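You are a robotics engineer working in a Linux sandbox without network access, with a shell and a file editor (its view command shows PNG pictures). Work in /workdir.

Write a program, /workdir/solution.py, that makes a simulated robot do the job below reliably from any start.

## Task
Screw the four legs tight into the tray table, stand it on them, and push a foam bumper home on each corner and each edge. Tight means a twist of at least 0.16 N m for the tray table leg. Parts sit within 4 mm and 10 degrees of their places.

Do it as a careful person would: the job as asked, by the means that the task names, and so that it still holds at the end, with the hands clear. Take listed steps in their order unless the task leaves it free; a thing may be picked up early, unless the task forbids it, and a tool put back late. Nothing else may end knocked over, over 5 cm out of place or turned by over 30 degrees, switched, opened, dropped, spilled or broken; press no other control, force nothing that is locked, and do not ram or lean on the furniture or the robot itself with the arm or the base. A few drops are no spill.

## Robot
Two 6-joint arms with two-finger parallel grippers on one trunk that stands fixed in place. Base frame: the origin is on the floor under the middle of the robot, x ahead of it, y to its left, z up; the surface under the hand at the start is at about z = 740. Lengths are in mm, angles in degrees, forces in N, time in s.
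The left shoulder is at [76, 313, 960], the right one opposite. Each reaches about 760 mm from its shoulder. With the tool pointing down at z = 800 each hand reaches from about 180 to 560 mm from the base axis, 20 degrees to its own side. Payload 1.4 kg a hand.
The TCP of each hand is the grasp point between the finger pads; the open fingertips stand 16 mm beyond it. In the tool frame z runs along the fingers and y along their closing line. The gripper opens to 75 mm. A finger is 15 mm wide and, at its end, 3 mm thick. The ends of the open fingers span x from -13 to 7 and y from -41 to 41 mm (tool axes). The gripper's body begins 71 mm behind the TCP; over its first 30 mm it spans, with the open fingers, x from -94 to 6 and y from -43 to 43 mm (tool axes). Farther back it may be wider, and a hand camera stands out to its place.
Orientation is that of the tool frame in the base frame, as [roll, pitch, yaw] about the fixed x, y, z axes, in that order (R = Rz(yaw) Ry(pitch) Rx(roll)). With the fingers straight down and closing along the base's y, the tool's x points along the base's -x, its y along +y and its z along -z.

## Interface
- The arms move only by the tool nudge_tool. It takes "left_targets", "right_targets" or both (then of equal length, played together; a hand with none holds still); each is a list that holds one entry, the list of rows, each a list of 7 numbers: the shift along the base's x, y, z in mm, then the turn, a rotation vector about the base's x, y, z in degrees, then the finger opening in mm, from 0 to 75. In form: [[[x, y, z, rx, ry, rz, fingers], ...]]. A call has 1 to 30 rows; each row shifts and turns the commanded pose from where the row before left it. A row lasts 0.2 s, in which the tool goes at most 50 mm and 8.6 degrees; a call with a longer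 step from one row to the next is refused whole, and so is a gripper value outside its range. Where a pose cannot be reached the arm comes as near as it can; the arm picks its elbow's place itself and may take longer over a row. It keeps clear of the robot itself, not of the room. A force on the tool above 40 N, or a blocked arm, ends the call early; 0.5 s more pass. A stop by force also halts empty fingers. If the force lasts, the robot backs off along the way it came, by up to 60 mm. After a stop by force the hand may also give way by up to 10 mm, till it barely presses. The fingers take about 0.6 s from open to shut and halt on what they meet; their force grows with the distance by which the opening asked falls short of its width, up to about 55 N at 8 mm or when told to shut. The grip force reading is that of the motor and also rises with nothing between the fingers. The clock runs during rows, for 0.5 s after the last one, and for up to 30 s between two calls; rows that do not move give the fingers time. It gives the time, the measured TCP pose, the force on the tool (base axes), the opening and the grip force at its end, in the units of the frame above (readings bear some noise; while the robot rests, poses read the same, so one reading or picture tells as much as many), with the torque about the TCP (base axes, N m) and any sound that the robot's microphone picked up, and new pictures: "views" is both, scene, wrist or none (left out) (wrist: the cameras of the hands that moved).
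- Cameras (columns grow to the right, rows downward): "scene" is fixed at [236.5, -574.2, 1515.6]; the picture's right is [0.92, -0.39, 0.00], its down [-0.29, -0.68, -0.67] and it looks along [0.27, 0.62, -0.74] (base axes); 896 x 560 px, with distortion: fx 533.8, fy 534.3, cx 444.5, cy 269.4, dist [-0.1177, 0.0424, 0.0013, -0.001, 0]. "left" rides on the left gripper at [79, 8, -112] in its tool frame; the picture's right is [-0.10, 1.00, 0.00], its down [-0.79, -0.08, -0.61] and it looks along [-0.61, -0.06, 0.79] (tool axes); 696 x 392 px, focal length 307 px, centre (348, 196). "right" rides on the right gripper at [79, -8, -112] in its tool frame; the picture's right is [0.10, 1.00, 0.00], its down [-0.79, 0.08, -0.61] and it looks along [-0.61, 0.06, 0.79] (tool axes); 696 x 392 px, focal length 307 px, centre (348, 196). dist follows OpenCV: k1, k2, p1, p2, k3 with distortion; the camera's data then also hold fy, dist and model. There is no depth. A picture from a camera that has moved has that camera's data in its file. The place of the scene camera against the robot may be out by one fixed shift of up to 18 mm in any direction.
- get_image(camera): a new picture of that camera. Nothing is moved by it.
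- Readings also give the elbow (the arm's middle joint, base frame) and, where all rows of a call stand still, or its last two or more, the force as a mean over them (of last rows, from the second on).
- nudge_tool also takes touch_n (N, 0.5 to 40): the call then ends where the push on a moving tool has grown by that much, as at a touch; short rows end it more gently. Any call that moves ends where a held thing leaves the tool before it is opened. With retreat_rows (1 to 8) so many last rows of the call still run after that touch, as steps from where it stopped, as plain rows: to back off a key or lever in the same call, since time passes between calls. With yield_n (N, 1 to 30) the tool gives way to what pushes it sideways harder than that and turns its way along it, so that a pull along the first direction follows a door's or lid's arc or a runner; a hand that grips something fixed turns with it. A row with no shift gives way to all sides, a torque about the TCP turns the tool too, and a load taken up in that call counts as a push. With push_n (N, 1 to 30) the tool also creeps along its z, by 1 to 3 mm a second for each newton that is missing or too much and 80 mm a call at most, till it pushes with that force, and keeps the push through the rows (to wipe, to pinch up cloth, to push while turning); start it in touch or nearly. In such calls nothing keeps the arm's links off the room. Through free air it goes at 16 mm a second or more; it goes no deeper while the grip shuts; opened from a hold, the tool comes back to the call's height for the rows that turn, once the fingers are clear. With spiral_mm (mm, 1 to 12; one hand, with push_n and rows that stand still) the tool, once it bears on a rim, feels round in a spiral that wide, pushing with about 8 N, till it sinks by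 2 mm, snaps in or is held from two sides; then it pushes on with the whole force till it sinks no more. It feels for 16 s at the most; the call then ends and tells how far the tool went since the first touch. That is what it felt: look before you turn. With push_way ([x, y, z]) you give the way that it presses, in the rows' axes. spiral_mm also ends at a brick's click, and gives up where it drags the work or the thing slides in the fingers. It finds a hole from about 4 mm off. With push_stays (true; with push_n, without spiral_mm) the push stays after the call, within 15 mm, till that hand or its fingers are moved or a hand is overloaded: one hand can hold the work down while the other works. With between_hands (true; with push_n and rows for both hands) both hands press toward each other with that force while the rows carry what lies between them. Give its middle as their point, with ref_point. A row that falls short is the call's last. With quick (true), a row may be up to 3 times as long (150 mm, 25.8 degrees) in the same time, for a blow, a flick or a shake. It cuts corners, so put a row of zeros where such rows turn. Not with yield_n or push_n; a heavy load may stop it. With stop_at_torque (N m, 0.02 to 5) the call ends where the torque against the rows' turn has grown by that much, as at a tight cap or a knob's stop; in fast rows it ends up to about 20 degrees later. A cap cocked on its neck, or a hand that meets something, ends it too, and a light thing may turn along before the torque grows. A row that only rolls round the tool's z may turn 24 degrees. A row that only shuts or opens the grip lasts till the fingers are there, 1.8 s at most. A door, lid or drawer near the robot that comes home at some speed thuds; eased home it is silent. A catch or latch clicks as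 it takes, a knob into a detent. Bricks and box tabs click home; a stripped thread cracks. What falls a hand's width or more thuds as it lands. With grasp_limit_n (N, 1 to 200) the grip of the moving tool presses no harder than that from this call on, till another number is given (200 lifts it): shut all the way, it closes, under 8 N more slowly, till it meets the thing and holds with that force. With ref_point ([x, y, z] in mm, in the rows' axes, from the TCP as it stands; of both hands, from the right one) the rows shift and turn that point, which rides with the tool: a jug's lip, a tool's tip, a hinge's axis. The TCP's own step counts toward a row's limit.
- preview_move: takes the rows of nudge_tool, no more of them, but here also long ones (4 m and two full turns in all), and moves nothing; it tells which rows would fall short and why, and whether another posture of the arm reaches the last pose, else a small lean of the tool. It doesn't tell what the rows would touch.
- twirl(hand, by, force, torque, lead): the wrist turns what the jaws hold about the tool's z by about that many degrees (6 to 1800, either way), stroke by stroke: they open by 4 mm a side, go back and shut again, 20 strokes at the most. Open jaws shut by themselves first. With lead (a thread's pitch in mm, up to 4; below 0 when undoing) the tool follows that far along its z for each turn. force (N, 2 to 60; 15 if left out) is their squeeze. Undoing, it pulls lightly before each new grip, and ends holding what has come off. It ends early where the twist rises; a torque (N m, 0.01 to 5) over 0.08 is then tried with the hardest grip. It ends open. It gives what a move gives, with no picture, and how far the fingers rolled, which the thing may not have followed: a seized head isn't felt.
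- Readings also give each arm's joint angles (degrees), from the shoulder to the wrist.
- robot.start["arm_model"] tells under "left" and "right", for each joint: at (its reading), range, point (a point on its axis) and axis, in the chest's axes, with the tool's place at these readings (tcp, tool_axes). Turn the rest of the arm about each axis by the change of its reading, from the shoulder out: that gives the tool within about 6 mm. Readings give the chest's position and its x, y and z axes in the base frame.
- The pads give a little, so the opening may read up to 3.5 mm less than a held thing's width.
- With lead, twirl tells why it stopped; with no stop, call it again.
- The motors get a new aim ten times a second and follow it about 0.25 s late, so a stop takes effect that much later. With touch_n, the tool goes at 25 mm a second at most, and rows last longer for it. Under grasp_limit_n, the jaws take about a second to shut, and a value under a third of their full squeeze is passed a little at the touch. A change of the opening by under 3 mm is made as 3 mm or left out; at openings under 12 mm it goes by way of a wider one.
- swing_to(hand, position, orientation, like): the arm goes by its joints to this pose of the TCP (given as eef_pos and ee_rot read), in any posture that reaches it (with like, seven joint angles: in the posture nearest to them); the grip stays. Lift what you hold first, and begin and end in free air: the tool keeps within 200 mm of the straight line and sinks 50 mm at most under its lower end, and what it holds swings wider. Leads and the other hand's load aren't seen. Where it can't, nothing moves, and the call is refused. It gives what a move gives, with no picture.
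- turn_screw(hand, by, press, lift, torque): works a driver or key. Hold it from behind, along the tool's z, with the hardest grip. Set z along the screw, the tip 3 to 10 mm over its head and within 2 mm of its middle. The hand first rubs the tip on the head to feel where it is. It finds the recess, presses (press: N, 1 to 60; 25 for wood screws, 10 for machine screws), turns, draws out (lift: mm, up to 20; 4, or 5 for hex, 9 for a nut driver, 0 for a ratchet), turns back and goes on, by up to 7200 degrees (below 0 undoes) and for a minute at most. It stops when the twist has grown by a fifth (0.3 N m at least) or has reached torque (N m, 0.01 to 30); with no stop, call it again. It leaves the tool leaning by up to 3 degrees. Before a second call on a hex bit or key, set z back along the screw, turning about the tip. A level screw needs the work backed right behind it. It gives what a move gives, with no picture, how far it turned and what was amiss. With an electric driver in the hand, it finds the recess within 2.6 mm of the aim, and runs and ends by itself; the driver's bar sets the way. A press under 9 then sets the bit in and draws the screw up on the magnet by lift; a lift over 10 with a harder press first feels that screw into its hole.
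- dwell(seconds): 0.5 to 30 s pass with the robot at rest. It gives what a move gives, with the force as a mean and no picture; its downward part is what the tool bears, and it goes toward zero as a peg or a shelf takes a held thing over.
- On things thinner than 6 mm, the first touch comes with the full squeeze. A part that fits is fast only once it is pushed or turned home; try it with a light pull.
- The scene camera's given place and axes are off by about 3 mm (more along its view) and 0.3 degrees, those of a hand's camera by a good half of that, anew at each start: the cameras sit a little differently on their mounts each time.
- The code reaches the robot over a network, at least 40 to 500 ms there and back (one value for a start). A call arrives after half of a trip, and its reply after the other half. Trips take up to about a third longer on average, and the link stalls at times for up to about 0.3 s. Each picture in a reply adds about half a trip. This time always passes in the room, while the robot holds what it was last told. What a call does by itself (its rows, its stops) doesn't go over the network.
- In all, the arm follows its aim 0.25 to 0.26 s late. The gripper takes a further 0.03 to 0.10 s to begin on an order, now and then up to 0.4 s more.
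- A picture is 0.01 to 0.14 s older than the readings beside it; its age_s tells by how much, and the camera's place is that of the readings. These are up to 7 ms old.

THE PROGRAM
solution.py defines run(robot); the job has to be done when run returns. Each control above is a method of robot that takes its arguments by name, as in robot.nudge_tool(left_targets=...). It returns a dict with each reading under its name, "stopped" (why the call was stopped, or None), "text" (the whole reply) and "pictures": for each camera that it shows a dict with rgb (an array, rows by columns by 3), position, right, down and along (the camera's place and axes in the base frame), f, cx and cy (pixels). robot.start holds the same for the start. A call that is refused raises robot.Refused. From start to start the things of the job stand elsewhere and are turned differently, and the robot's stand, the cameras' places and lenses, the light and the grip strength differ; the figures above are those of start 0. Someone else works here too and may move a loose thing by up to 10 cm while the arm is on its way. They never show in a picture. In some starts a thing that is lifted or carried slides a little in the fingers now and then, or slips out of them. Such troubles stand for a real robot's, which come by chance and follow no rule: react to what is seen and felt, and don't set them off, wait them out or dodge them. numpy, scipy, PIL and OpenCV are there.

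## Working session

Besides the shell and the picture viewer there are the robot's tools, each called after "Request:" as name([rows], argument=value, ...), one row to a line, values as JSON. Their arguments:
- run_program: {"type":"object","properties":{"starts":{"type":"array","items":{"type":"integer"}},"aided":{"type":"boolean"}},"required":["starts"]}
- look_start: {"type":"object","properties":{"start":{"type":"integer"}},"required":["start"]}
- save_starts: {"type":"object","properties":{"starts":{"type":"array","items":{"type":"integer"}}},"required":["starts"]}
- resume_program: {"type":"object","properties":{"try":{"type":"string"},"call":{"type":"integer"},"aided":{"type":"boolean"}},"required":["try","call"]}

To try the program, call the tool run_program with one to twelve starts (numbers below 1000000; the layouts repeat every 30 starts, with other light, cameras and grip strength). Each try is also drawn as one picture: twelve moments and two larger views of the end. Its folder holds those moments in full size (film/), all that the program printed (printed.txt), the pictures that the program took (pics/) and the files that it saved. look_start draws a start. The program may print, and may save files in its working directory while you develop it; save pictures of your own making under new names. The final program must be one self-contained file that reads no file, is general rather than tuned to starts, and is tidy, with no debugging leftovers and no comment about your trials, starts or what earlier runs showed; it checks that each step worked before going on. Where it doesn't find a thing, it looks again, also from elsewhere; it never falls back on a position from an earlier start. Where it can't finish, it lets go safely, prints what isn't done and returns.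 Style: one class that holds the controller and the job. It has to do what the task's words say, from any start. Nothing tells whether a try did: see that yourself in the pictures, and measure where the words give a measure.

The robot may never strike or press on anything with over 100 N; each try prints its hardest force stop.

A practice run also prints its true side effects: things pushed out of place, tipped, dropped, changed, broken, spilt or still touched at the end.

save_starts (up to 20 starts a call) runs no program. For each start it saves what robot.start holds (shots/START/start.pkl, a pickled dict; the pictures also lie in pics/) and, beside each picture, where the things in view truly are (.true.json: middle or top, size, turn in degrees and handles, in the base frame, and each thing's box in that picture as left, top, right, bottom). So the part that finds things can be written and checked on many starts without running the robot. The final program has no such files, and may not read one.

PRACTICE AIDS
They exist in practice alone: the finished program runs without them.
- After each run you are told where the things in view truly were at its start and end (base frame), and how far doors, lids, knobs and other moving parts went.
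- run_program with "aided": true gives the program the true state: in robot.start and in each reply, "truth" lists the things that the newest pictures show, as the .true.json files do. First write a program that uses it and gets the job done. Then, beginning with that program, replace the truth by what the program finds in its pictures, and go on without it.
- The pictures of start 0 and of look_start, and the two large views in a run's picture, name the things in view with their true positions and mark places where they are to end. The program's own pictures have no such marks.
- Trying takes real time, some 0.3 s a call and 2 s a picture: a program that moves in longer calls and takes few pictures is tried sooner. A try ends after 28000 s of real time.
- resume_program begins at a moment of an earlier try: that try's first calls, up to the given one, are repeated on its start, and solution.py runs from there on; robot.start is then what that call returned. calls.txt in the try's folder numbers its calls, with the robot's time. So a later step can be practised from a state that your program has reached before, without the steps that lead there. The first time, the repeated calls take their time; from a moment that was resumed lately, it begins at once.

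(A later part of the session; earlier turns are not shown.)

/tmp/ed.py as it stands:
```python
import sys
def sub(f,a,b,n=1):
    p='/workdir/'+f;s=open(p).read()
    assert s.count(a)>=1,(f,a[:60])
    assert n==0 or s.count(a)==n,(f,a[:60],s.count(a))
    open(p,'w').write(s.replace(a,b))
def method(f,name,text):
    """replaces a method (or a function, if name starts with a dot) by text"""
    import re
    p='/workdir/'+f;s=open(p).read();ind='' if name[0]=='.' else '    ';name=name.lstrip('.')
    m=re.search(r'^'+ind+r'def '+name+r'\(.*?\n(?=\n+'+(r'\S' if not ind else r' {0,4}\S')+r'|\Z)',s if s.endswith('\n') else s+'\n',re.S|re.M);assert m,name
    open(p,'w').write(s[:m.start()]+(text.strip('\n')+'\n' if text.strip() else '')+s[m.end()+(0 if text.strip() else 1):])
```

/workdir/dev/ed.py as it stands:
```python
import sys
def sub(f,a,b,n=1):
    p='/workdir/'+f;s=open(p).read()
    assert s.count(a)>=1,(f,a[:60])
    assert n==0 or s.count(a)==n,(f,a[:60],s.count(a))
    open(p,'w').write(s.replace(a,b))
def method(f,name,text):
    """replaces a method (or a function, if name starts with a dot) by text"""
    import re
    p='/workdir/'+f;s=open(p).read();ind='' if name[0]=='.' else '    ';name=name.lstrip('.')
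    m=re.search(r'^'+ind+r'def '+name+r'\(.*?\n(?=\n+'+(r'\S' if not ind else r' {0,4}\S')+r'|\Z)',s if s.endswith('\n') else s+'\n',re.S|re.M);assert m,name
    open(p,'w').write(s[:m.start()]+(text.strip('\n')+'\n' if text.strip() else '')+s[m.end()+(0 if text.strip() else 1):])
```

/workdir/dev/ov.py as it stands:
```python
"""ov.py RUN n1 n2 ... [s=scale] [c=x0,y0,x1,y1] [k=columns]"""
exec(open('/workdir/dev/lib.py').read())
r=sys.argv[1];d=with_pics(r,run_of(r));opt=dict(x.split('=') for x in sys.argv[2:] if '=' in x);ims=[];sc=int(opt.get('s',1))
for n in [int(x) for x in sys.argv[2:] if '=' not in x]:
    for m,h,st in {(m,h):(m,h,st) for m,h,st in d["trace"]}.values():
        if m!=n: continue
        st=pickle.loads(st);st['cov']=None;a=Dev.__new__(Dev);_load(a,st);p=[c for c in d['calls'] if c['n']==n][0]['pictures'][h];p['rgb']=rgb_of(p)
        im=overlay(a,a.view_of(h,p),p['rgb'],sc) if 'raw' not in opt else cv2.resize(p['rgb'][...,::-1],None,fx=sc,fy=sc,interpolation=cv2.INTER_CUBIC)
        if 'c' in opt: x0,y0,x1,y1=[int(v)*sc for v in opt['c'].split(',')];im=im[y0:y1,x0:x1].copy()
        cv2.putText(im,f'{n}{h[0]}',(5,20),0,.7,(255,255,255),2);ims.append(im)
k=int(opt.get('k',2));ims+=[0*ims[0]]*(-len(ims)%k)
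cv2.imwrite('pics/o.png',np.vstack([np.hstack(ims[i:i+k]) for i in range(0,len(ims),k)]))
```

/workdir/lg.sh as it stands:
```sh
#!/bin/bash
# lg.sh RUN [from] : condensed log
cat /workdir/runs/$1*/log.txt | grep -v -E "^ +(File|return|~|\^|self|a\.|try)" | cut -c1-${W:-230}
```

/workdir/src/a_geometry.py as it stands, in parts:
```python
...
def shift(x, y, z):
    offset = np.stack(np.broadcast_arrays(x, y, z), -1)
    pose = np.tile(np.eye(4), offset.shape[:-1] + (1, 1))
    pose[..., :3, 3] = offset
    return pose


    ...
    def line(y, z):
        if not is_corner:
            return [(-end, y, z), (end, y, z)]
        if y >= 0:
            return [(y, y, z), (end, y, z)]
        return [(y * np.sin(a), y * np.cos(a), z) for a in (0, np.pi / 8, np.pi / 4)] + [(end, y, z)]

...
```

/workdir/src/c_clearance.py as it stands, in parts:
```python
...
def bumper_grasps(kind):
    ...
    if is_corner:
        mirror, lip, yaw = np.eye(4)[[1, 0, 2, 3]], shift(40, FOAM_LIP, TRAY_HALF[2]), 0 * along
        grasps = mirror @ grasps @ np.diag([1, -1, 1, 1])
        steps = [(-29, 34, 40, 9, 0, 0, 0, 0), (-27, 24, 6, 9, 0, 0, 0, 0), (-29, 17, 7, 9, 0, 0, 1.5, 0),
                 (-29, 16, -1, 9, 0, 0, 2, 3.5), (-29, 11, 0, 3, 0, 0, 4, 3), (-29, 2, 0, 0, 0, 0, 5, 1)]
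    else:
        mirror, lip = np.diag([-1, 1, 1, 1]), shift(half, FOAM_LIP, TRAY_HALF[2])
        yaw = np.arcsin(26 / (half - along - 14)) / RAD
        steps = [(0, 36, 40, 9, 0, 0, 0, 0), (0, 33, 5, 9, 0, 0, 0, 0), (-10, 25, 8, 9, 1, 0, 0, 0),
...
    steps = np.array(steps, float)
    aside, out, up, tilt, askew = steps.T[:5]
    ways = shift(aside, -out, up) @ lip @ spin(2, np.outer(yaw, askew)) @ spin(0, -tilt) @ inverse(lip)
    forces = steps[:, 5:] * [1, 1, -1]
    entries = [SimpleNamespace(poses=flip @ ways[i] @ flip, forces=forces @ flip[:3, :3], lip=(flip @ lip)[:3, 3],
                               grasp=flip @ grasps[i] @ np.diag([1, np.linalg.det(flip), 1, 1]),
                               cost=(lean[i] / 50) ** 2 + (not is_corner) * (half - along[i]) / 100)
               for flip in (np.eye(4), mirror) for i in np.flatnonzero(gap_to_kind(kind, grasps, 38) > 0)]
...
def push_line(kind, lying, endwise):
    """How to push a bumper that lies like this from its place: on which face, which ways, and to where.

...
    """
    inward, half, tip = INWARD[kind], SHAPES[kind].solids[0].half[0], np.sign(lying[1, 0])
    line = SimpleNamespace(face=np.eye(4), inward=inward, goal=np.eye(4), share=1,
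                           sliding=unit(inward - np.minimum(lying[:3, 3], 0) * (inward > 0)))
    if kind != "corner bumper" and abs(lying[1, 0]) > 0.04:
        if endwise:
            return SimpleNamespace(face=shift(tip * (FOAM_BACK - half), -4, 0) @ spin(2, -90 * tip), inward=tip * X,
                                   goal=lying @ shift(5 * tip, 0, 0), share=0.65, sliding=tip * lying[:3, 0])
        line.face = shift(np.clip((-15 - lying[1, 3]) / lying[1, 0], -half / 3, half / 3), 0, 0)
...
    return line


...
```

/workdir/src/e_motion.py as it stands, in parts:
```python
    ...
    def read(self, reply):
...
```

```bash
cd /workdir; ./lg.sh 047 | grep -v " look " | cut -c1-250
```

```text
[433 0]   pushing short bumper 1 1 right 1.7 at [ 15.9 -20.1  -6.4] [ 0.   0.3 -1. ] slant 0.0 q [  3.  18. 111.  49. -13.  97.] hold [406.  40. 906.]
[436 1363]    rim [1.5] [ -0.4 -20.    0.4   0.1  -0.3  18.8] ('true', array([ -2.6, -20.9,  -1. ]), 18, 92, [387.0, -12.0], -91.0)
[437 1365]   settle right 0.65 calls 0
[439 1369] step 0 0 tool [ 20.3 -35.6  -6.3] [-0.1  0.2 -1. ] want [ 21.1 -33.9  -5.9] lag [ 0.4 -1.6  0.7 -0.8 -0.7  0.4] [3.3, -1.0, -1.2] ('true', array([ -2.6, -20.9,  -1. ]), 18, 92)
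[441 1372] step 0 2 tool [ 22.7 -29.   -3.7] [-0.1  0.3 -1. ] want [ 21.1 -33.9  -5.9] lag [ 0.4 -1.4  0.4 -0.8 -1.1  0.6] [2.3, -0.5, -0.5] ('true', array([ -3.8, -17. ,   0. ]), 16, 91)
[443 1375] step 0.3 3 tool [ 27.5 -24.8  -2.7] [-0.   0.3 -1. ] want [ 20.4 -29.7  -6.1] lag [ 0.8 -1.7  0.8 -0.8 -1.7  0.4] [3.2, -2.9, -0.9] ('true', array([ -4., -13.,   0.]), 14, 91)
[445 1379] step 0.6 4 tool [ 26.6 -25.   -2.8] [-0.   0.3 -1. ] want [ 19.8 -25.6  -6.2] lag [ 1.5 -1.3  0.3 -1.  -3.   0.5] [2.1, -4.8, 0.5] ('true', array([ -4., -13.,   0.]), 14, 91)
[447 1382] step 1 5 tool [ 25.8 -24.9  -2.7] [ 0.   0.3 -1. ] want [ 18.9 -20.1  -6.4] lag [ 2.3 -1.4  0.7 -2.5 -4.5  0.7] [1.7, -6.4, 0.7] ('true', array([ -4., -14.,   0.]), 14, 91)
[449 1385] step 1 7 tool [ 26.1 -24.   -2.6] [ 0.   0.3 -1. ] want [ 18.9 -20.1  -6.4] lag [ 2.6  1.   0.6 -2.5 -6.3  0.8] [-1.6, -9.3, 3.5] ('true', array([ -3., -14.,   0.]), 14, 91)
[451 1389] step 1 10 tool [ 26.2 -23.8  -2.6] [ 0.   0.3 -1. ] want [ 18.9 -20.1  -6.4] lag [ 3.2  0.9  0.2 -4.7 -9.   0.9] [-3.0, -11.6, 3.3] ('true', array([ -3., -14.,   0.]), 14, 91)
[453 1392] step 1 13 tool [ 26.2 -23.6  -2.6] [ 0.   0.3 -1. ] want [ 18.9 -20.1  -6.4] lag [  3.9   1.   -0.1  -6.  -11.6   0.5] [-2.8, -14.6, 4.3] ('true', array([ -4., -13.,   0.]), 14, 91)
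[455 1396] step 1 16 tool [ 26.6 -23.   -2.6] [ 0.   0.3 -1. ] want [ 18.9 -20.1  -6.4] lag [  4.4   0.9  -0.4  -7.4 -14.4   1.4] [-4.1, -16.4, 3.5] ('true', array([ -3., -14.,   0.]), 14, 91)
[457 1399] step 1 19 tool [ 27.3 -22.5  -2.8] [ 0.   0.3 -1. ] want [ 18.9 -20.1  -6.4] lag [  5.    0.8  -0.6  -8.7 -17.    1.6] [-4.9, -19.8, 4.6] ('true', array([ -5.1, -13.9,   0. ]), 13, 91)
[459 1403] step 1 0 tool [ 21.8 -23.8  -6.1] [ 0.   0.3 -1. ] want [ 18.9 -20.1  -6.4] lag [ 0.3  0.9  0.9  0.6  0.5 -0.2] [0.3, 0.0, 0.3] ('true', array([ -6.1, -13.9,   0. ]), 13, 91)
[459 1403] MARK end
```

```bash
cd /workdir; python3 - <<'EOF'
exec(open('/workdir/dev/ed.py').read())
sub('src/c_clearance.py',"""(-13, 25, 8, 9, 1, 0, 0, 0),
                 (-13, 17, 8, 9, 1, 0, 1, 0), (-13, 16, -2, 9, 1, 0, 1.5, 3), (-13, 11, -1, 3, 1, 0, 2.5, 2.5),
                 (-13, 2, 0, 0, 1, 0, 3, 0.5), (-3, 3, 0, 0, 1, 7, 1.5, 0)]""","""(-10, 25, 8, 9, 1, 0, 0, 0),
                 (-9, 17, 8, 9, 1, 0, 1, 0), (-9, 16, -2, 9, 1, 0, 1.5, 3), (-6, 11, -1, 3, 1, 2.5, 2.5, 2.5),
                 (-4, 2, 0, 0, 1, 4.5, 3, 0.5), (-4, 3, 0, 0, 1, 6, 1.5, 0)]""")
sub('src/c_clearance.py',"""        line.goal, line.sliding = shift(3 * tip, 0, 0), inward + 0.3 * tip * X
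""","""        line.sliding = inward
""")
sub('src/c_clearance.py',"""    An edge bumper that lies askew is pushed where its lips meet the rim, and toward the end that is
    on already, so that the other end clears its corner bumper.  If that didn't, it is pushed endwise.
""","""    An edge bumper that lies askew is pushed where its lips meet the rim.  If its free end has then
    not cleared the corner bumper, it is pushed endwise.
""")
EOF
python3 dev/sim.py m_x 045_start22:440 2>&1 | tail -5 | cut -c1-200; python3 build.py m_b5 042_start22 387
```

```text
== 045_start22:440 calls 12 pics 2 t 34 cpu 1
2581 lines
```

Request:
resume_program(try="042_start22", call=387, aided=true)

```text
start 22: the program ran to its end; ended at 1368 s after 51 calls; force stops 0; side effects: tray top is still touched; picture: runs/048_start22/film.png
truly, at the start (base frame, mm): tray table top middle [360.0, 10.0, 760.0], turned -90.0 degrees; tray table leg middle [498.0, 287.0, 761.0], turned 95.0 degrees; tray table leg middle [468.0, 377.0, 761.0], turned -96.0 degrees; tray table leg middle [446.0, 215.0, 811.0], turned 16.0 degrees; tray table leg middle [507.0, 191.0, 762.0], turned -177.0 degrees; corner bumper middle [321.0, 244.0, 762.0], turned 45.0 degrees; corner bumper middle [321.0, 344.0, 762.0], turned 45.0 degrees; corner bumper middle [231.0, 244.0, 762.0], turned 45.0 degrees; corner bumper middle [231.0, 344.0, 762.0], turned 45.0 degrees; long edge bumper middle [360.0, -211.0, 762.0], turned 0.0 degrees; short edge bumper middle [280.0, -336.0, 762.0], turned 0.0 degrees; long edge bumper middle [360.0, -273.0, 762.0], turned 0.0 degrees; short edge bumper middle [440.0, -336.0, 762.0], turned 0.0 degrees; work board middle [360.0, 10.0,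 743.0], turned -90.0 degrees; tray table leaflet middle [710.0, 101.0, 873.0], turned -87.0 degrees
truly, at the end (base frame, mm): tray table top middle [384.0, -12.0, 876.0], turned -92.0 degrees; tray table leg middle [455.0, 103.0, 811.0], turned -74.0 degrees; tray table leg middle [448.0, -131.0, 811.0], turned -71.0 degrees; tray table leg middle [321.0, 107.0, 811.0], turned 104.0 degrees; tray table leg middle [314.0, -127.0, 811.0], turned -54.0 degrees; corner bumper middle [490.0, 136.0, 884.0], turned 133.0 degrees; corner bumper middle [278.0, -160.0, 884.0], turned -47.0 degrees; corner bumper middle [481.0, -166.0, 884.0], turned 43.0 degrees; corner bumper middle [288.0, 142.0, 884.0], turned -137.0 degrees; long edge bumper middle [359.0, -210.0, 762.0], turned 0.0 degrees; long edge bumper middle [494.0, -15.0, 884.0], turned 88.0 degrees; short edge bumper middle [366.0, -174.0, 761.0], turned -3.0 degrees; work board middle [359.0, 11.0, 743.0], turned -90.0 degrees; tray table leaflet middle [710.0, 101.0, 873.0], turned -87.0 degrees
n run
    try: main(a)
         ~~~~^^^
  File "solution.py", line 2576, in main
    a.mark('step');a.next_bumper_step()
                   ~~~~~~~~~~~~~~~~~~^^
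  File "solution.py", line 2432, in next_bumper_step
    return self.push_home(name)
           ~~~~~~~~~~~~~~^^^^^^
  File "solution.py", line 2542, in method
    try: return getattr(Assembler, name)(s, *a, **k)
                ~~~~~~~~~~~~~~~~~~~~~~~~^^^^^^^^^^^^
  File "solution.py", line 2378, in push_home
    self.find_on_rim(hand, name)
    ~~~~~~~~~~~~~~~~^^^^^^^^^^^^
  File "solution.py", line 2418, in find_on_rim
    raise RuntimeError(f"the {name} has come off the rim")
RuntimeError: the short bumper 1 has come off the rim

calls 438 time 1367.5 cpu 17 wall 194
```

```bash
cd /workdir; ./lg.sh 048 | grep -v " look " | cut -c1-250
```

```text
[387 0] MARK step
[387 0]   fitting 0 [500.9  -6. ] long bumper 1 right 3.8 at [21.1  4.   6.7] [ 0.5  0.  -0.9] q [ 30.  58.  38.  60. -20. -40.] hold [377. -11. 901.]
[387 0] MARK fit_bumper 
[387 0] MARK pick_up right long bumper 1 12
[391 1224]   grip right 0 -> 24.1 12.0
[398 1252]   grip right 0 -> 29.2 42.3
[399 1253]    off [ -2.5 -35.3   7.3  -9.5   0.3  -0.3] ('true', array([ -3.5, -35.1,   7. ]), -1, 81, [387.0, -12.0], -91.0) 29.2
[399 1253] MARK entry
[401 1263] entered right p [532.4  14.6 891. ] q [ 29.8  61.   33.3  62.9 -20.2 -40. ] lag [-1.9  0.6  1.2  6.3  4.  -0.2] F [2.1, 6.9, 1.8] [0.02, 0.01, 0.06] w 29.2
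[402 1265]    off [ -4.4 -31.   -1.2  -4.    0.3 -11.2] ('true', array([ -3.4, -29. ,   0. ]), -12, 90, [387.0, -12.0], -91.0) 29.2
[402 1265]    miss [-2.5 -6.  -2.8]
[404 1269] MARK step
[404 1269] MARK push_home long bumper 1
[404 1269]   pushing long bumper 1 0 right 2.8 at [-37.7 -22.   -6.3] [ 0.4 -0.1 -0.9] slant 0.0 q [ 21.  55.  49.  58. -18.  26.] hold [375. -16. 904.]
[407 1276]    rim [1.6, 0.3, 0.7] [ -8.1 -24.1   0.4   0.7   0.7 -10.7] ('true', array([ -3.4, -27. ,  -1. ]), -11, 92, [387.0, -12.0], -91.0)
[409 1282]   settle right 1.41 calls 1
[410 1288] SOUND heard: snap
[410 1288] pushed [-14.4   0.2  -0.  -18.    0.3  -0. ] right p [523.9 -53.1 876.5] q [ 20.1  55.1  48.9  58.2 -17.9  25.1] lag [ 0.1 -1.7 -1.1 -0.9  0.4  0.4] F [0.9, 0.0, -0.4] [0.01, 0.06, 0.02] w 0.0
[412 1292]    rim [2.0] [ 0.5  1.1  0.5 -1.9  0.2  0.1] ('true', array([-0.1,  1. ,  0. ]), 0, 90, [386.0, -12.0], -91.0)
[413 1294] MARK step
[413 1294]   fitting 1 [269.5 -13.5] None
[413 1294]   plan long bumper 2 None
[413 1294]   fitting 0 [386.1 150.3] None
[413 1294]   fitting 1 [ 382.9 -179.6] short bumper 1 right 2.4 at [33.   4.   5.6] [-0.  0. -1.] q [11. 28. 89. 61.  2. 33.] hold [359.  47. 904.]
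[413 1294] MARK fit_bumper 
[413 1294] MARK pick_up right short bumper 1 12
[417 1306]   grip right 0 -> 24.5 4.3
[425 1328]    off [  1.5 -37.3  12.9 -11.    3.6  -1.1] ('true', array([ -5.5, -41.1,   7. ]), -1, 80, [386.0, -12.0], -91.0) 20.9
[427 1334]    off [ -2.  -33.2   4.5  -9.2  -3.3   0.5] ('true', array([ -8.5, -36.2,   2. ]), 1, 82, [386.0, -12.0], -91.0) 20.9
[427 1334] MARK entry
[429 1346] entered right p [ 408.8 -205.4  883.3] q [11.5 27.9 91.3 59.6  1.4 32.1] lag [ 0.3 -1.4  1.4  9.3 -3.8 -1. ] F [8.0, -1.1, -1.0] [-0.05, -0.14, -0.05] w 20.9
[430 1347]    off [  0.8 -26.9  -1.8  -1.4   2.5 -17.2] ('true', array([ -4.5, -30.1,  -3. ]), -17, 90, [385.0, -12.0], -92.0) 20.9
[430 1347]    miss [ 5.5 -6.   0.1]
[432 1352] MARK step
[432 1352] MARK push_home short bumper 1
[432 1352]   pushing short bumper 1 1 right 1.6 at [-21.  -24.3  -5.3] [ 0.   0.5 -0.9] slant 0.0 q [ 10.   8. 120.  46. -29. -74.] hold [358.  50. 906.]
[435 1359]    rim [0.0, 0.1, 0.0] [  0.8 -26.9   0.   -0.   -0.  -23.2] ('true', array([ -12.4,   -1.5, -123. ]), -1, 180, [384.0, -12.0], -92.0)
[438 1368]    rim [0.0, 0.1, 0.1, 0.2, 0.0, 0.2, 0.2, 0.0, 0.1] [  0.  -10.    0.    0.   -0.    9.1] ('true', array([ -12.4,   -1.5, -123. ]), -1, 180, [384.0, -12.0], -92.0)
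[438 1368] FAILED push_home the short bumper 1 has come off the rim
[438 1368] Traceback (most recent call last):
    raise RuntimeError(f"the {name} has come off the rim")
RuntimeError: the short bumper 1 has come off the rim

[438 1368] MARK end
```

```bash
cd /workdir; python3 dev/ov.py 048_start22 425 427 430 2>&1 | tail -3; cat dev/tr.py; python3 dev/tr.py 048_start22 416 432 "short" | cut -c1-220
```

```text
"""tr.py RUN n0 n1 word: per call widths, forces and true places"""
exec(open('/workdir/dev/lib.py').read())
d=run_of(sys.argv[1]);last={}
for c in d['calls']:
    T=[(t['name'][:2],[int(x) for x in t['centre']],int(t['yaw']),t['tilt']) for t in c.get('truth') or [] if isinstance(t,dict) and sys.argv[4] in t['name']]
    new=[t for t in T if (t[0],*t[1]) not in last]
    for t in T: last[(t[0],*t[1])]=1
    if int(sys.argv[2])<=c['n']<=int(sys.argv[3]):
        k=c['call'][1];hs=[h for h in HANDS if h+'_targets' in k] or [k.get('hand')]
        print(c['n'],round(c['time']),c['call'][0][:5],*[f"{h[0]} {len(k.get(h+'_targets',[[]])[0])} p{np.array(c[h+'_eef_pos']).round()} w{c[h+'_grip_width']} f{c[h+'_finger_force']} F{np.array(c[h+'_ft_force']).round()}" for h in hs],k.get('grasp_limit_n',''),*new)
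416 1304 nudge r 7 p[ 472. -335.  768.] w45.4 f0.0 F[ 0. -1.  2.] 
417 1306 nudge r 1 p[ 471. -335.  767.] w24.5 f4.3 F[-1.  0.  1.] 12 ('sh', [439, -336, 762], 0, 90)
418 1308 nudge r 6 p[ 472. -335.  802.] w20.9 f7.4 F[-0. -0. -1.]  ('sh', [440, -336, 795], 0, 90)
419 1313 nudge l 20 p[ 231.  420. 1053.] w0.0 f0.3 F[ 1.  0. -1.]  ('sh', [440, -336, 796], 0, 90)
420 1316 nudge r 8 p[ 412. -217.  932.] w20.9 f7.9 F[-0.  0. -2.]  ('sh', [380, -219, 925], -2, 81)
421 1317 swing l 0 p[ 231.  420. 1053.] w0.0 f0.2 F[ 1. -0.  0.] 
422 1320 nudge l 11 p[351.  46. 955.] w0.0 f0.2 F[0. 1. 1.]  ('sh', [380, -218, 925], -2, 81)
423 1323 nudge l 13 p[355.  30. 916.] w0.0 f0.1 F[ 3. -0. 18.]  ('sh', [380, -218, 926], -2, 81)
424 1327 nudge r 14 p[ 412. -214.  897.] w20.9 f7.2 F[ 2.  1. -0.]  ('sh', [377, -214, 891], -1, 80)
425 1328 nudge l 1 p[355.  30. 916.] w0.0 f0.0 F[ 2.  1. 19.] r 1 p[ 412. -214.  897.] w20.9 f7.4 F[ 4.  2. -1.] 
426 1333 nudge r 14 p[ 409. -208.  894.] w20.9 f7.3 F[3. 2. 1.]  ('sh', [374, -209, 886], 0, 82)
427 1334 nudge l 1 p[355.  30. 916.] w0.0 f0.1 F[ 2.  1. 19.] r 1 p[ 409. -208.  894.] w20.9 f6.9 F[2. 1. 0.] 
428 1340 nudge r 21 p[ 411. -224.  896.] w20.9 f7.3 F[-2. -0. -0.]  ('sh', [380, -216, 891], -20, 83)
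429 1346 nudge r 23 p[ 404. -210.  885.] w20.9 f7.2 F[ 8. -1. -1.]  ('sh', [375, -203, 881], -18, 90)
430 1347 nudge l 1 p[354.  30. 916.] w0.0 f0.1 F[ 0. -0. 20.] r 1 p[ 403. -210.  885.] w20.9 f7.1 F[ 8. -1. -1.] 
431 1350 nudge r 4 p[ 406. -211.  884.] w20.9 f7.7 F[ 1. -1.  2.] 
432 1352 nudge r 5 p[ 407. -213.  928.] w36.0 f0.1 F[ 1. -0. -1.]  ('sh', [366, -174, 761], -3, 180)
```

View /workdir/pics/o.png

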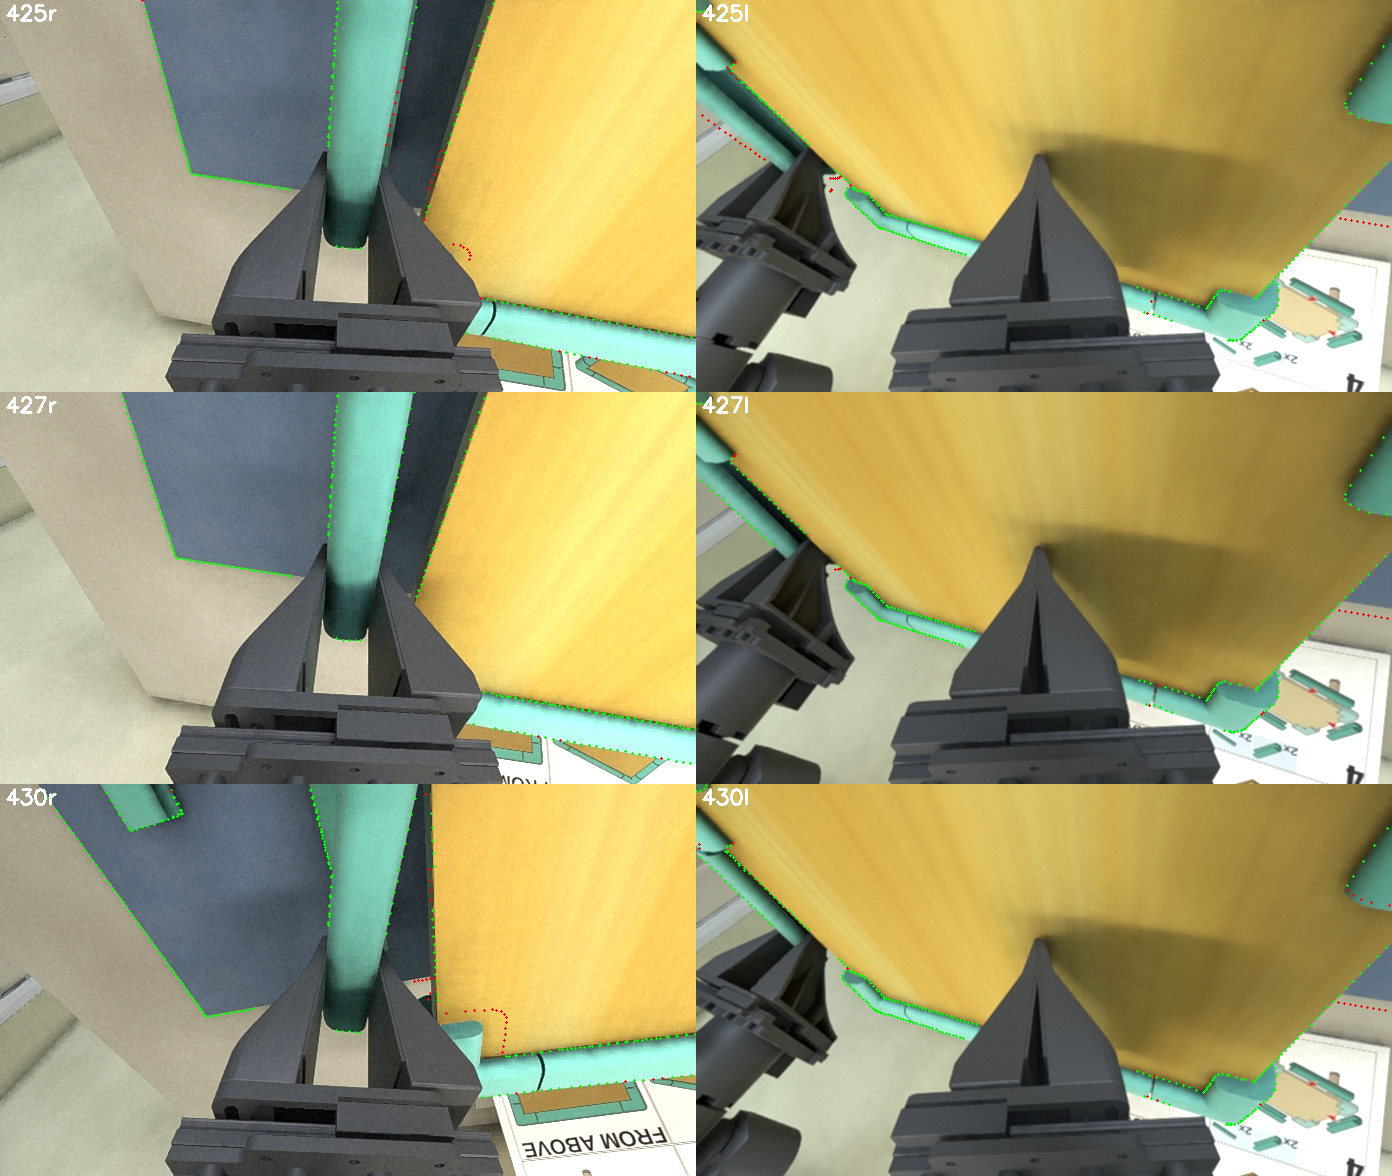

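```bash
cd /workdir; python3 dev/ov.py 048_start22 430 s=3 c=250,100,696,392 k=1 2>&1 | tail -3; cat src/d_estimate.py
```

```text
class Assembler:
    """The estimate of the scene, the control of the arms, and the job."""

    def __init__(self, robot):
        self.robot = robot
        self.arms, self.things, self.views, self.done = {}, {}, [], set()
        self.pushes, self.firmness, self.snaps = dict.fromkeys(BUMPERS, 0), dict.fromkeys(BUMPERS, 0), 0
        self.random = np.random.default_rng(0)
        self.cov = np.diag(np.tile(ERROR_SPREAD, 2) ** 2)
        for i, hand in enumerate(HANDS):
            start, picture = robot.start, robot.start["pictures"][hand]
            grip, camera = read_pose(start, hand), shift(*picture["position"])
            camera[:3, :3] = Rotation.from_matrix(np.transpose(
                [picture["right"], picture["down"], picture["along"]])).as_matrix()
            joints = from_readings(hand, start[hand + "_joint angles"])
            self.arms[hand] = SimpleNamespace(
                errors=ERROR_MEAN.copy(), block=slice(36 * i, 36 * i + 36),
                lens=inverse(grip) @ camera, reference=board_colour(picture["rgb"]),
                size=picture["rgb"].shape[:2], focal=picture["f"],
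                centre=np.array([picture["cx"], picture["cy"]]) - 0.5, joints=joints, lag=np.zeros(6),
                command=joints, aim=joints, load=np.zeros(6), way=np.zeros(6), bias=np.zeros(6),
                friction=IDLE_FRICTION.copy(), lessons=0, rows=0, opening=75.0, width=start[hand + "_grip_width"],
                held=None, placed=None)

    # ------------------------------------------------------------------------------- the estimate

    def joint_error(self, hand, joints, lag):
        errors = self.arms[hand].errors
        return (errors[ZERO] + errors[DRIFT] + errors[SAG] * own_weight(chain(hand, joints))
                + errors[PLAY] * np.clip(lag / (0.8 * FRICTION), -1, 1) - FLEX * lag)

    def footing(self, hand):
        return shift(*BASE[hand]) @ motion(self.arms[hand].errors[FOOT]) @ shift(*-BASE[hand])

    def frames(self, hand, joints, lag=0.0):
        """Where the links truly are at these readings."""
        return self.footing(hand) @ chain(hand, joints + self.joint_error(hand, joints, lag))

    def joints_for(self, hand, poses, lag=0.0):
        """The readings at which the tool truly has these poses."""
        true = solve(hand, inverse(self.footing(hand)) @ poses)
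        return true - self.joint_error(hand, true - self.arms[hand].errors[ZERO], lag)

    def arm_now(self, hand):
        arm = self.arms[hand]
        if arm.placed is None:
            frames = self.frames(hand, arm.joints, arm.lag)
            axes = joint_axes(frames)
            screws = np.c_[np.cross(frames[:6, :3, 3], axes) * RAD, axes].T
            arm.placed = frames, np.hstack([
                screws, screws * own_weight(chain(hand, arm.joints)),
                screws * np.clip(arm.lag / (0.8 * FRICTION), -1, 1), screws,
                adjoint(shift(*BASE[hand])), np.zeros((6, 6))])
        return arm.placed

    def place(self, name):
        """The pose of a hand or a thing in the base frame."""
        if name is None:
            return np.eye(4)
        if name in HANDS:
            return self.arm_now(name)[0][6]
        return self.place(self.things[name].parent) @ self.things[name].pose

    def drawn(self, name):
        """A thing's pose together with the squeeze that foam gets between the fingers."""
        thing = self.things[name]
        if name not in BUMPERS or thing.parent not in HANDS:
            return self.place(name)
        squeeze = np.clip((self.arms[thing.parent].width + 1) / FOAM_WIDTH, 0.3, 1)
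        return self.place(thing.parent) @ np.diag([1, squeeze, 1, 1]) @ thing.pose

    def twist(self, name):
        """How a hand or a thing moves with each number of the filter's state."""
        if name in self.things:
            matrix = self.twist(self.things[name].parent)
            matrix[:, self.things[name].block] += adjoint(self.place(name))
            return matrix
        matrix = np.zeros((6, len(self.cov)))
        if name in HANDS:
            matrix[:, self.arms[name].block] = self.arm_now(name)[1]
        return matrix

    def camera(self, hand):
        arm = self.arms[hand]
        return self.place(hand) @ arm.lens @ motion(arm.errors[MOUNT])

    def set_joints(self, hand, joints, lag):
        """Takes new readings; the further the arm has moved, the less of its drift is known."""
        arm = self.arms[hand]
        kept = np.exp(-np.abs(joints - arm.joints).max() / 30 - 0.02)
        index = np.arange(len(self.cov))[arm.block][DRIFT]
        self.cov[index] *= kept
        self.cov[:, index] *= kept
        self.cov[index, index] += (1 - kept ** 2) * ERROR_SPREAD[DRIFT] ** 2
        arm.errors[DRIFT] *= kept
        arm.joints, arm.lag, arm.placed = joints, lag, None

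    def correct(self, step):
        for arm in self.arms.values():
            arm.errors, arm.placed = arm.errors + step[arm.block], None
        for thing in self.things.values():
            thing.pose = thing.pose @ motion(step[thing.block])

    def observe(self, rows, residuals, spread):
        """A measurement that is linear in the filter's state."""
        noise = np.diag(np.broadcast_to(spread, len(rows)) ** 2)
        gain = self.cov @ rows.T @ np.linalg.inv(rows @ self.cov @ rows.T + noise)
        self.cov = self.cov - gain @ rows @ self.cov
        self.correct(gain @ residuals)

    def snapshot(self):
        return (self.cov.copy(), {hand: arm.errors.copy() for hand, arm in self.arms.items()},
                {name: SimpleNamespace(**vars(thing)) for name, thing in self.things.items()})

    def restore(self, snapshot):
        self.cov = snapshot[0].copy()
        for hand, arm in self.arms.items():
            arm.errors, arm.placed = snapshot[1][hand].copy(), None
        self.things = {name: SimpleNamespace(**vars(thing)) for name, thing in snapshot[2].items()}

    def put(self, name, pose, spread):
        """Takes a thing to be at this pose, whatever was believed before."""
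        if name not in self.things:
            size = len(self.cov)
            self.cov = np.pad(self.cov, (0, 6))
            self.things[name] = SimpleNamespace(kind=name.rstrip(" 1234"), block=slice(size, size + 6))
        thing = self.things[name]
        thing.pose, thing.parent, thing.seat, thing.lost = pose, None, None, False
        self.cov[thing.block] = self.cov[:, thing.block] = 0
        self.loosen(name, spread)

    def loosen(self, name, spread, frame=None):
        """Allows for a thing having moved: along and about the axes of a frame or of the base."""
        pose, index = self.place(name), self.things[name].block
        mixing = adjoint(inverse(pose) @ (shift(*pose[:3, 3]) if frame is None else frame)) * spread
        self.cov[index, index] += mixing @ mixing.T

    def attach(self, name, parent):
        """From now on the thing moves with this hand or thing, or stays where it is."""
        thing, pose = self.things[name], self.place(name)
        change = np.eye(len(self.cov))
        change[thing.block] += adjoint(inverse(pose)) @ (self.twist(thing.parent) - self.twist(parent))
        self.cov = change @ self.cov @ change.T
        thing.pose, thing.parent = inverse(self.place(parent)) @ pose, parent

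    def constrain(self, name, parent, frame, twist, spread):
        """The thing lies by this twist, in the frame's axes, from where it is believed to be."""
        known = np.isfinite(spread)
        rows = adjoint(inverse(frame)) @ (self.twist(name) - self.twist(parent))
        self.observe(rows[known], np.asarray(twist)[known], np.asarray(spread)[known])

    def ground(self, points, but=None):
        """The height of the desk, the board or the flat tray under each point."""
        local = carry(inverse(self.place("board")), points)
        level = np.where((np.abs(local[..., :2]) < BOARD_HALF).all(-1), BOARD_TOP, DESK)
        if "tray" in self.things and but != "tray" and abs(self.place("tray")[2, 2]) > 0.99:
            local, top = carry(inverse(self.place("tray")), points), self.place("tray")[2, 3] + TRAY_HALF[2]
            level = np.where((np.abs(local[..., :2]) < TRAY_HALF[:2] - 2).all(-1)
                             & (points[..., 2] > top - 8), top, level)
        return level

    def lowest(self, name):
        """The point of a thing, with what is fixed to it, that is nearest to the ground; its height."""
        points = np.concatenate([carry(self.place(part), SHAPES[self.things[part].kind].samples[:, 0])
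                                 for part in [name] + self.riders(name)])
        heights = points[:, 2] - self.ground(points, name)
        return points[np.argmin(heights)], heights.min()

    def touches_ground(self, name, spread=0.4):
        point, height = self.lowest(name)
        if abs(height) < 12:
            self.constrain(name, None, shift(*point), -height * np.r_[Z, 0, 0, 0],
                           [np.inf, np.inf, spread, np.inf, np.inf, np.inf])

    def stands_upright(self, name):
        """The thing rests on the ground with its z axis upward or downward."""
        pose = self.place(name)
        self.constrain(name, None, shift(*pose[:3, 3]),
                       np.r_[0, 0, 0, aligning(pose[:3, 2] * np.sign(pose[2, 2]), Z)],
                       [np.inf, np.inf, np.inf, 0.15, 0.15, np.inf])
        self.touches_ground(name, 0.25)

    # ------------------------------------------------------------------------------------ seeing

    def view_of(self, hand, picture):
        arm = self.arms[hand]
        rgb = picture["rgb"].astype(np.float32)
        colours = classify(rgb, arm.reference)
        colours[gripper_mask(hand, arm.width, colours.shape)] = HIDDEN
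        shades = np.dstack([rgb[..., 0] - rgb[..., 1], rgb[..., 2] - rgb[..., 1], 0.35 * rgb[..., 1]])
        return SimpleNamespace(hand=hand, joints=arm.joints, lag=arm.lag, colours=colours,
                               shades=shades, light=rgb[..., 1].copy(), focal=arm.focal, centre=arm.centre,
                               spheres=self.spheres_now(OTHER[hand]))

    def cast(self, view, pixels):
        """What each pixel should show: the thing's name, the colour and the depth."""
        camera = self.camera(view.hand)
        directions = rays(view, camera, pixels)
        depths = np.full(len(pixels), np.inf)
        names, colours = np.full(len(pixels), "", object), np.full(len(pixels), PLAIN)
        for name, thing in self.things.items():
            eye = inverse(self.drawn(name)) @ camera
            local = rays(view, eye, pixels)
            for piece in SHAPES[thing.kind].pieces:
                if piece.planes is not None and self.is_known(name):
                    depth = entry_depth(piece, eye[:3, 3], local)
                    nearer = depth < depths
                    depths[nearer], names[nearer], colours[nearer] = depth[nearer], name, piece.colour
        offsets = view.spheres[:, :3] - camera[:3, 3]
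        along = unit(directions) @ offsets.T
        covered = ((length(offsets) ** 2 - along ** 2 < (view.spheres[:, 3] + 6) ** 2) & (along > 0)
                   & (along < (depths * length(directions))[:, None])).any(1)
        names[covered], colours[covered] = "", HIDDEN
        return names, colours, depths

    def outlines(self, view, names):
        """The parts of the things' outlines that nothing hides and that stand out in colour."""
        camera = self.camera(view.hand)
        whole = {name: silhouette(view, camera, SHAPES[self.things[name].kind], self.drawn(name))
                 for name in names}
        probes = [project(view, camera, carry(self.drawn(name), points))[:, None]
                  + normals[:, None] * np.array([[-1.5], [1.5], [4.0]])
                  for name, (points, normals, _, _) in whole.items()]
        if not probes:
            return {}
        shown, colours, _ = (found.reshape(-1, 3) for found in
                             self.cast(view, np.concatenate(probes).reshape(-1, 2)))
        outlines, first = {}, 0
        for name, parts in whole.items():
            rows, colour = slice(first, first + len(parts[0])), parts[2]
            first = rows.stop
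            keep = ((shown[rows, 0] == name) & (colours[rows, 0] == colour)
                    & BORDERS[colour[:, None], colours[rows, 1:]].all(1))
            if keep.sum() > 2:
                outlines[name] = [part[keep] for part in (*parts, colours[rows, 1])]
        if "tray" in outlines:
            # A side of the slab that lies in shade doesn't look like wood, which then ends at the nearer edge.
            points, beyond, eye = outlines["tray"][0], outlines["tray"][4], inverse(self.place("tray")) @ camera
            shaded = (np.isin(colours_at(view, project(view, eye, points * [1, 1, 0])), (PLAIN, DARK))
                      & (points[:, 2] * eye[2, 3] < 0) & (beyond == BLUE))
            points[shaded, 2] = 4.5 * np.sign(eye[2, 3])
        return outlines

    def fit(self, view, names):
        """Updates the filter with these things' outlines; tells how well each was borne out."""
        arm, total, widest = self.arms[view.hand], np.zeros(len(self.cov)), np.inf
        for share in (1, 0.6, 0.35, 0.2, 0.1, 0, 0):
            if share and widest < 3.5:
                continue
            if widest > 5:
                outlines = self.outlines(view, names)
            camera, camera_twist = self.camera(view.hand), self.twist(view.hand)
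            camera_twist[:, arm.block][:, MOUNT] = adjoint(camera)
            information, pull = np.zeros_like(self.cov), np.zeros_like(total)
            support, widest = {}, 0
            for name, (points, normals, colours, spans, beyond) in outlines.items():
                world = carry(self.drawn(name), points)
                pixels, depth = project(view, camera, world), (world - camera[:3, 3]) @ camera[:3, 2]
                slope = np.c_[view.focal * normals, -((pixels - view.centre) * normals).sum(1)]
                slope = slope @ camera[:3, :3].T / np.maximum(depth, 10)[:, None]
                rows = np.c_[slope, np.cross(world, slope) * RAD]
                relative = self.twist(name) - camera_twist
                spread = np.sqrt(np.abs((rows @ (relative @ self.cov @ relative.T) * rows).sum(1)))
                reach = 2.6 + share * np.minimum(2.5 * spread, 36)
                distance, found = find_edges(view, pixels, normals, colours, beyond, reach)
                weights = (found * spans / (1 + spans.sum() / 400) / 12
                           / (0.12 + ((reach - 2.6) / 3) ** 2) / (1 + (3.5 * distance / reach) ** 2))
                weights *= 0.03 if name == "leaflet" and len(names) > 1 else 1
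                information += relative.T @ (rows.T * weights @ rows) @ relative
                pull += relative.T @ (rows.T @ (weights * distance))
                support[name] = agreement(normals, spans, found & (np.abs(distance) < 1.6))
                widest = max(widest, reach.max())
            system = np.eye(len(total)) + self.cov @ information
            step = np.linalg.solve(system, self.cov @ (pull + information @ total)) - total
            self.correct(step)
            total += step
        self.cov = np.linalg.solve(system, self.cov)
        self.cov = (self.cov + self.cov.T) / 2
        return support

    def revisit(self, views, names):
        """Fits things in earlier views."""
        now = {hand: (arm.joints, arm.lag) for hand, arm in self.arms.items()}
        supports = []
        for view in views:
            self.set_joints(view.hand, view.joints, view.lag)
            supports.append(self.fit(view, names))
        for hand in HANDS:
            self.set_joints(hand, *now[hand])
        return supports

    def unexplained(self, view):
        """The view with what known things account for blanked, its camera, and their depths."""
        arm, (rows, columns) = self.arms[view.hand], view.colours.shape
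        now = arm.joints, arm.lag
        arm.joints, arm.lag, arm.placed = view.joints, view.lag, None
        pixels = np.stack(grid(np.arange(1.5, rows, 4), np.arange(1.5, columns, 4))[::-1], -1)
        names, expected, depths = (found.reshape(-1, columns // 4) for found in self.cast(view, pixels))
        camera = self.camera(view.hand)
        (arm.joints, arm.lag), arm.placed = now, None

        def covering(mask):
            return ndimage.binary_dilation(mask).repeat(4, 0).repeat(4, 1)[:rows, :columns]

        colours = view.colours.copy()
        if self.is_known("tray") and self.is_known("leaflet"):
            colours[(colours == WOOD) & ~covering((names == "tray") | (names == "leaflet"))] = LEG_WOOD
        for colour in (FOAM, LEG_WOOD, DARK):
            colours[covering(expected == colour) & (colours == colour)] = HIDDEN
        if not self.is_known("leaflet"):
            colours[covering(names == "tray")] = PLAIN
        colours[covering(expected == HIDDEN)] = HIDDEN
        colours[covering(names == "leaflet") & (colours == FOAM)] = PLAIN
        depths = np.where(names == "board", 9999, np.minimum(depths, 9999)).astype(np.float32)
        return SimpleNamespace(colours=colours, depths=depths, camera=camera, light=view.light,
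                               focal=view.focal, centre=view.centre)

    def is_known(self, name):
        thing = self.things.get(name)
        return bool(thing) and not thing.lost and (thing.parent != "tray" or self.is_known("tray"))

    def levels(self):
        """The heights on which a loose thing may lie."""
        if self.is_known("tray"):
            return [BOARD_TOP, self.place("tray")[2, 3] + TRAY_HALF[2]]
        return [BOARD_TOP]

    def search(self, name, views, rests=None):
        """Looks for a thing among what the views show and no known thing accounts for."""
        kind = SHAPES[name.rstrip(" 1234")]
        if name in self.things:
            self.things[name].lost = True
        blanked = [self.unexplained(view) for view in views]
        yaws = {"board": [0], "leaflet": [-30, -15, 0, 15, 30]}.get(name, np.arange(0, 360, 15))
        starts = []
        for level in self.levels():
            for rest in kind.rests if rests is None else rests:
                height = level + rest[2, 3]
                spots = seeds(blanked, kind, height)
                if level > BOARD_TOP:
                    local = carry(inverse(self.place("tray")), spots)
                    spots = spots[(np.abs(local[:, :2]) < TRAY_HALF[:2]).all(1)]
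                turns = spin(2, [0] if name.startswith("leg") and abs(rest[2, 2]) > 0.9 else yaws)
                starts.append((shift(*spots.T)[:, None] @ turns @ shift(0, 0, -rest[2, 3]) @ rest)
                              .reshape(-1, 4, 4))
        spread = np.array([min(kind.spacing / 2, 10)] * 2 + [0, 0, 0, 2 if name == "board" else 6])
        if kind.spacing < 20:
            spread[2:5] = (2.5, 4, 4) if name.startswith("leg") else (1, 1, 1)
        starts = np.concatenate(starts)
        if not len(starts):
            return False
        before, best, most = self.snapshot(), None, -np.inf
        for pose, score in zip(*best_matches(blanked, kind, starts, spread, self.random)):
            if score < (0.4 if kind.spacing < 30 else 0.1):
                continue
            if name.startswith(("long", "short")):
                pose = slot_turned_right(blanked, pose, kind.solids[0].half[0])
            self.put(name, pose, spread + [1, 1, 0.4, 0.15, 0.15, 0] if name != "board" else (15, 20, 0, 0, 0, 2))
            if name.startswith("leg") and abs(pose[2, 2]) > 0.9:
                self.stands_upright(name)
            elif name.startswith("leg"):
                self.loosen(name, (0, 0, 8, 0, 0, 0), pose)
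            nearest = [views[i] for i in np.argsort([-match([view], kind, pose)[0] for view in blanked])]
            self.revisit(nearest[:3], [name])
            if name in PARTS:
                self.touches_ground(name)
            supports = [support[name] for support in self.revisit(nearest, [name]) if name in support]
            evidence = sum(found.pixels * (found.share + found.worst - 0.8) for found in supports)
            self.note(name, score, evidence, supports)
            if evidence > most:
                best, most = self.snapshot(), evidence
            self.restore(before)
        if most > 40:
            self.restore(best)
        return most > 40

    def note(self, *a):
        pass

    def absorb(self, view):
        """Brings the estimate up to date with a new view, allowing for things that have moved."""
        self.views = [earlier for earlier in self.views[-9:] if earlier is not view] + [view]
        names = [name for name in self.things if self.is_known(name)]
        before = self.snapshot()
        support = self.fit(view, names)
        doubtful = [name for name, found in support.items()
                    if name != "board" and found.pixels > 40
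                    and (found.share < 0.15 if name == "leaflet" else found.worst < 0.45)]
        failed = []
        for _ in range(2 if doubtful else 0):
            self.restore(before)
            for name in set(doubtful) - set(failed):
                free = self.things[name].seat is None
                self.loosen(name, (7, 7, 2, 2, 2, 5) if free else (2, 2, 2, 1, 1, 1))
            second = self.fit(view, [name for name in names if name not in failed])
            support.update(second)
            if failed:
                break
            failed = [name for name in doubtful if name not in second or second[name].worst < 0.55]
            if not failed:
                break
        for name in set(doubtful) - set(failed):
            if name in PARTS and self.things[name].parent is None:
                self.touches_ground(name)
        for name in failed:
            pixels, shares = np.transpose([(support[part].pixels, support[part].share)
                                           for part in [name] + self.riders(name) if part in support])
            is_free = self.things[name].parent is None and all(arm.held != name for arm in self.arms.values())
            if is_free and pixels.sum() > 80 and pixels @ shares < 0.5 * pixels.sum():
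                self.things[name].lost = True
        return support
```

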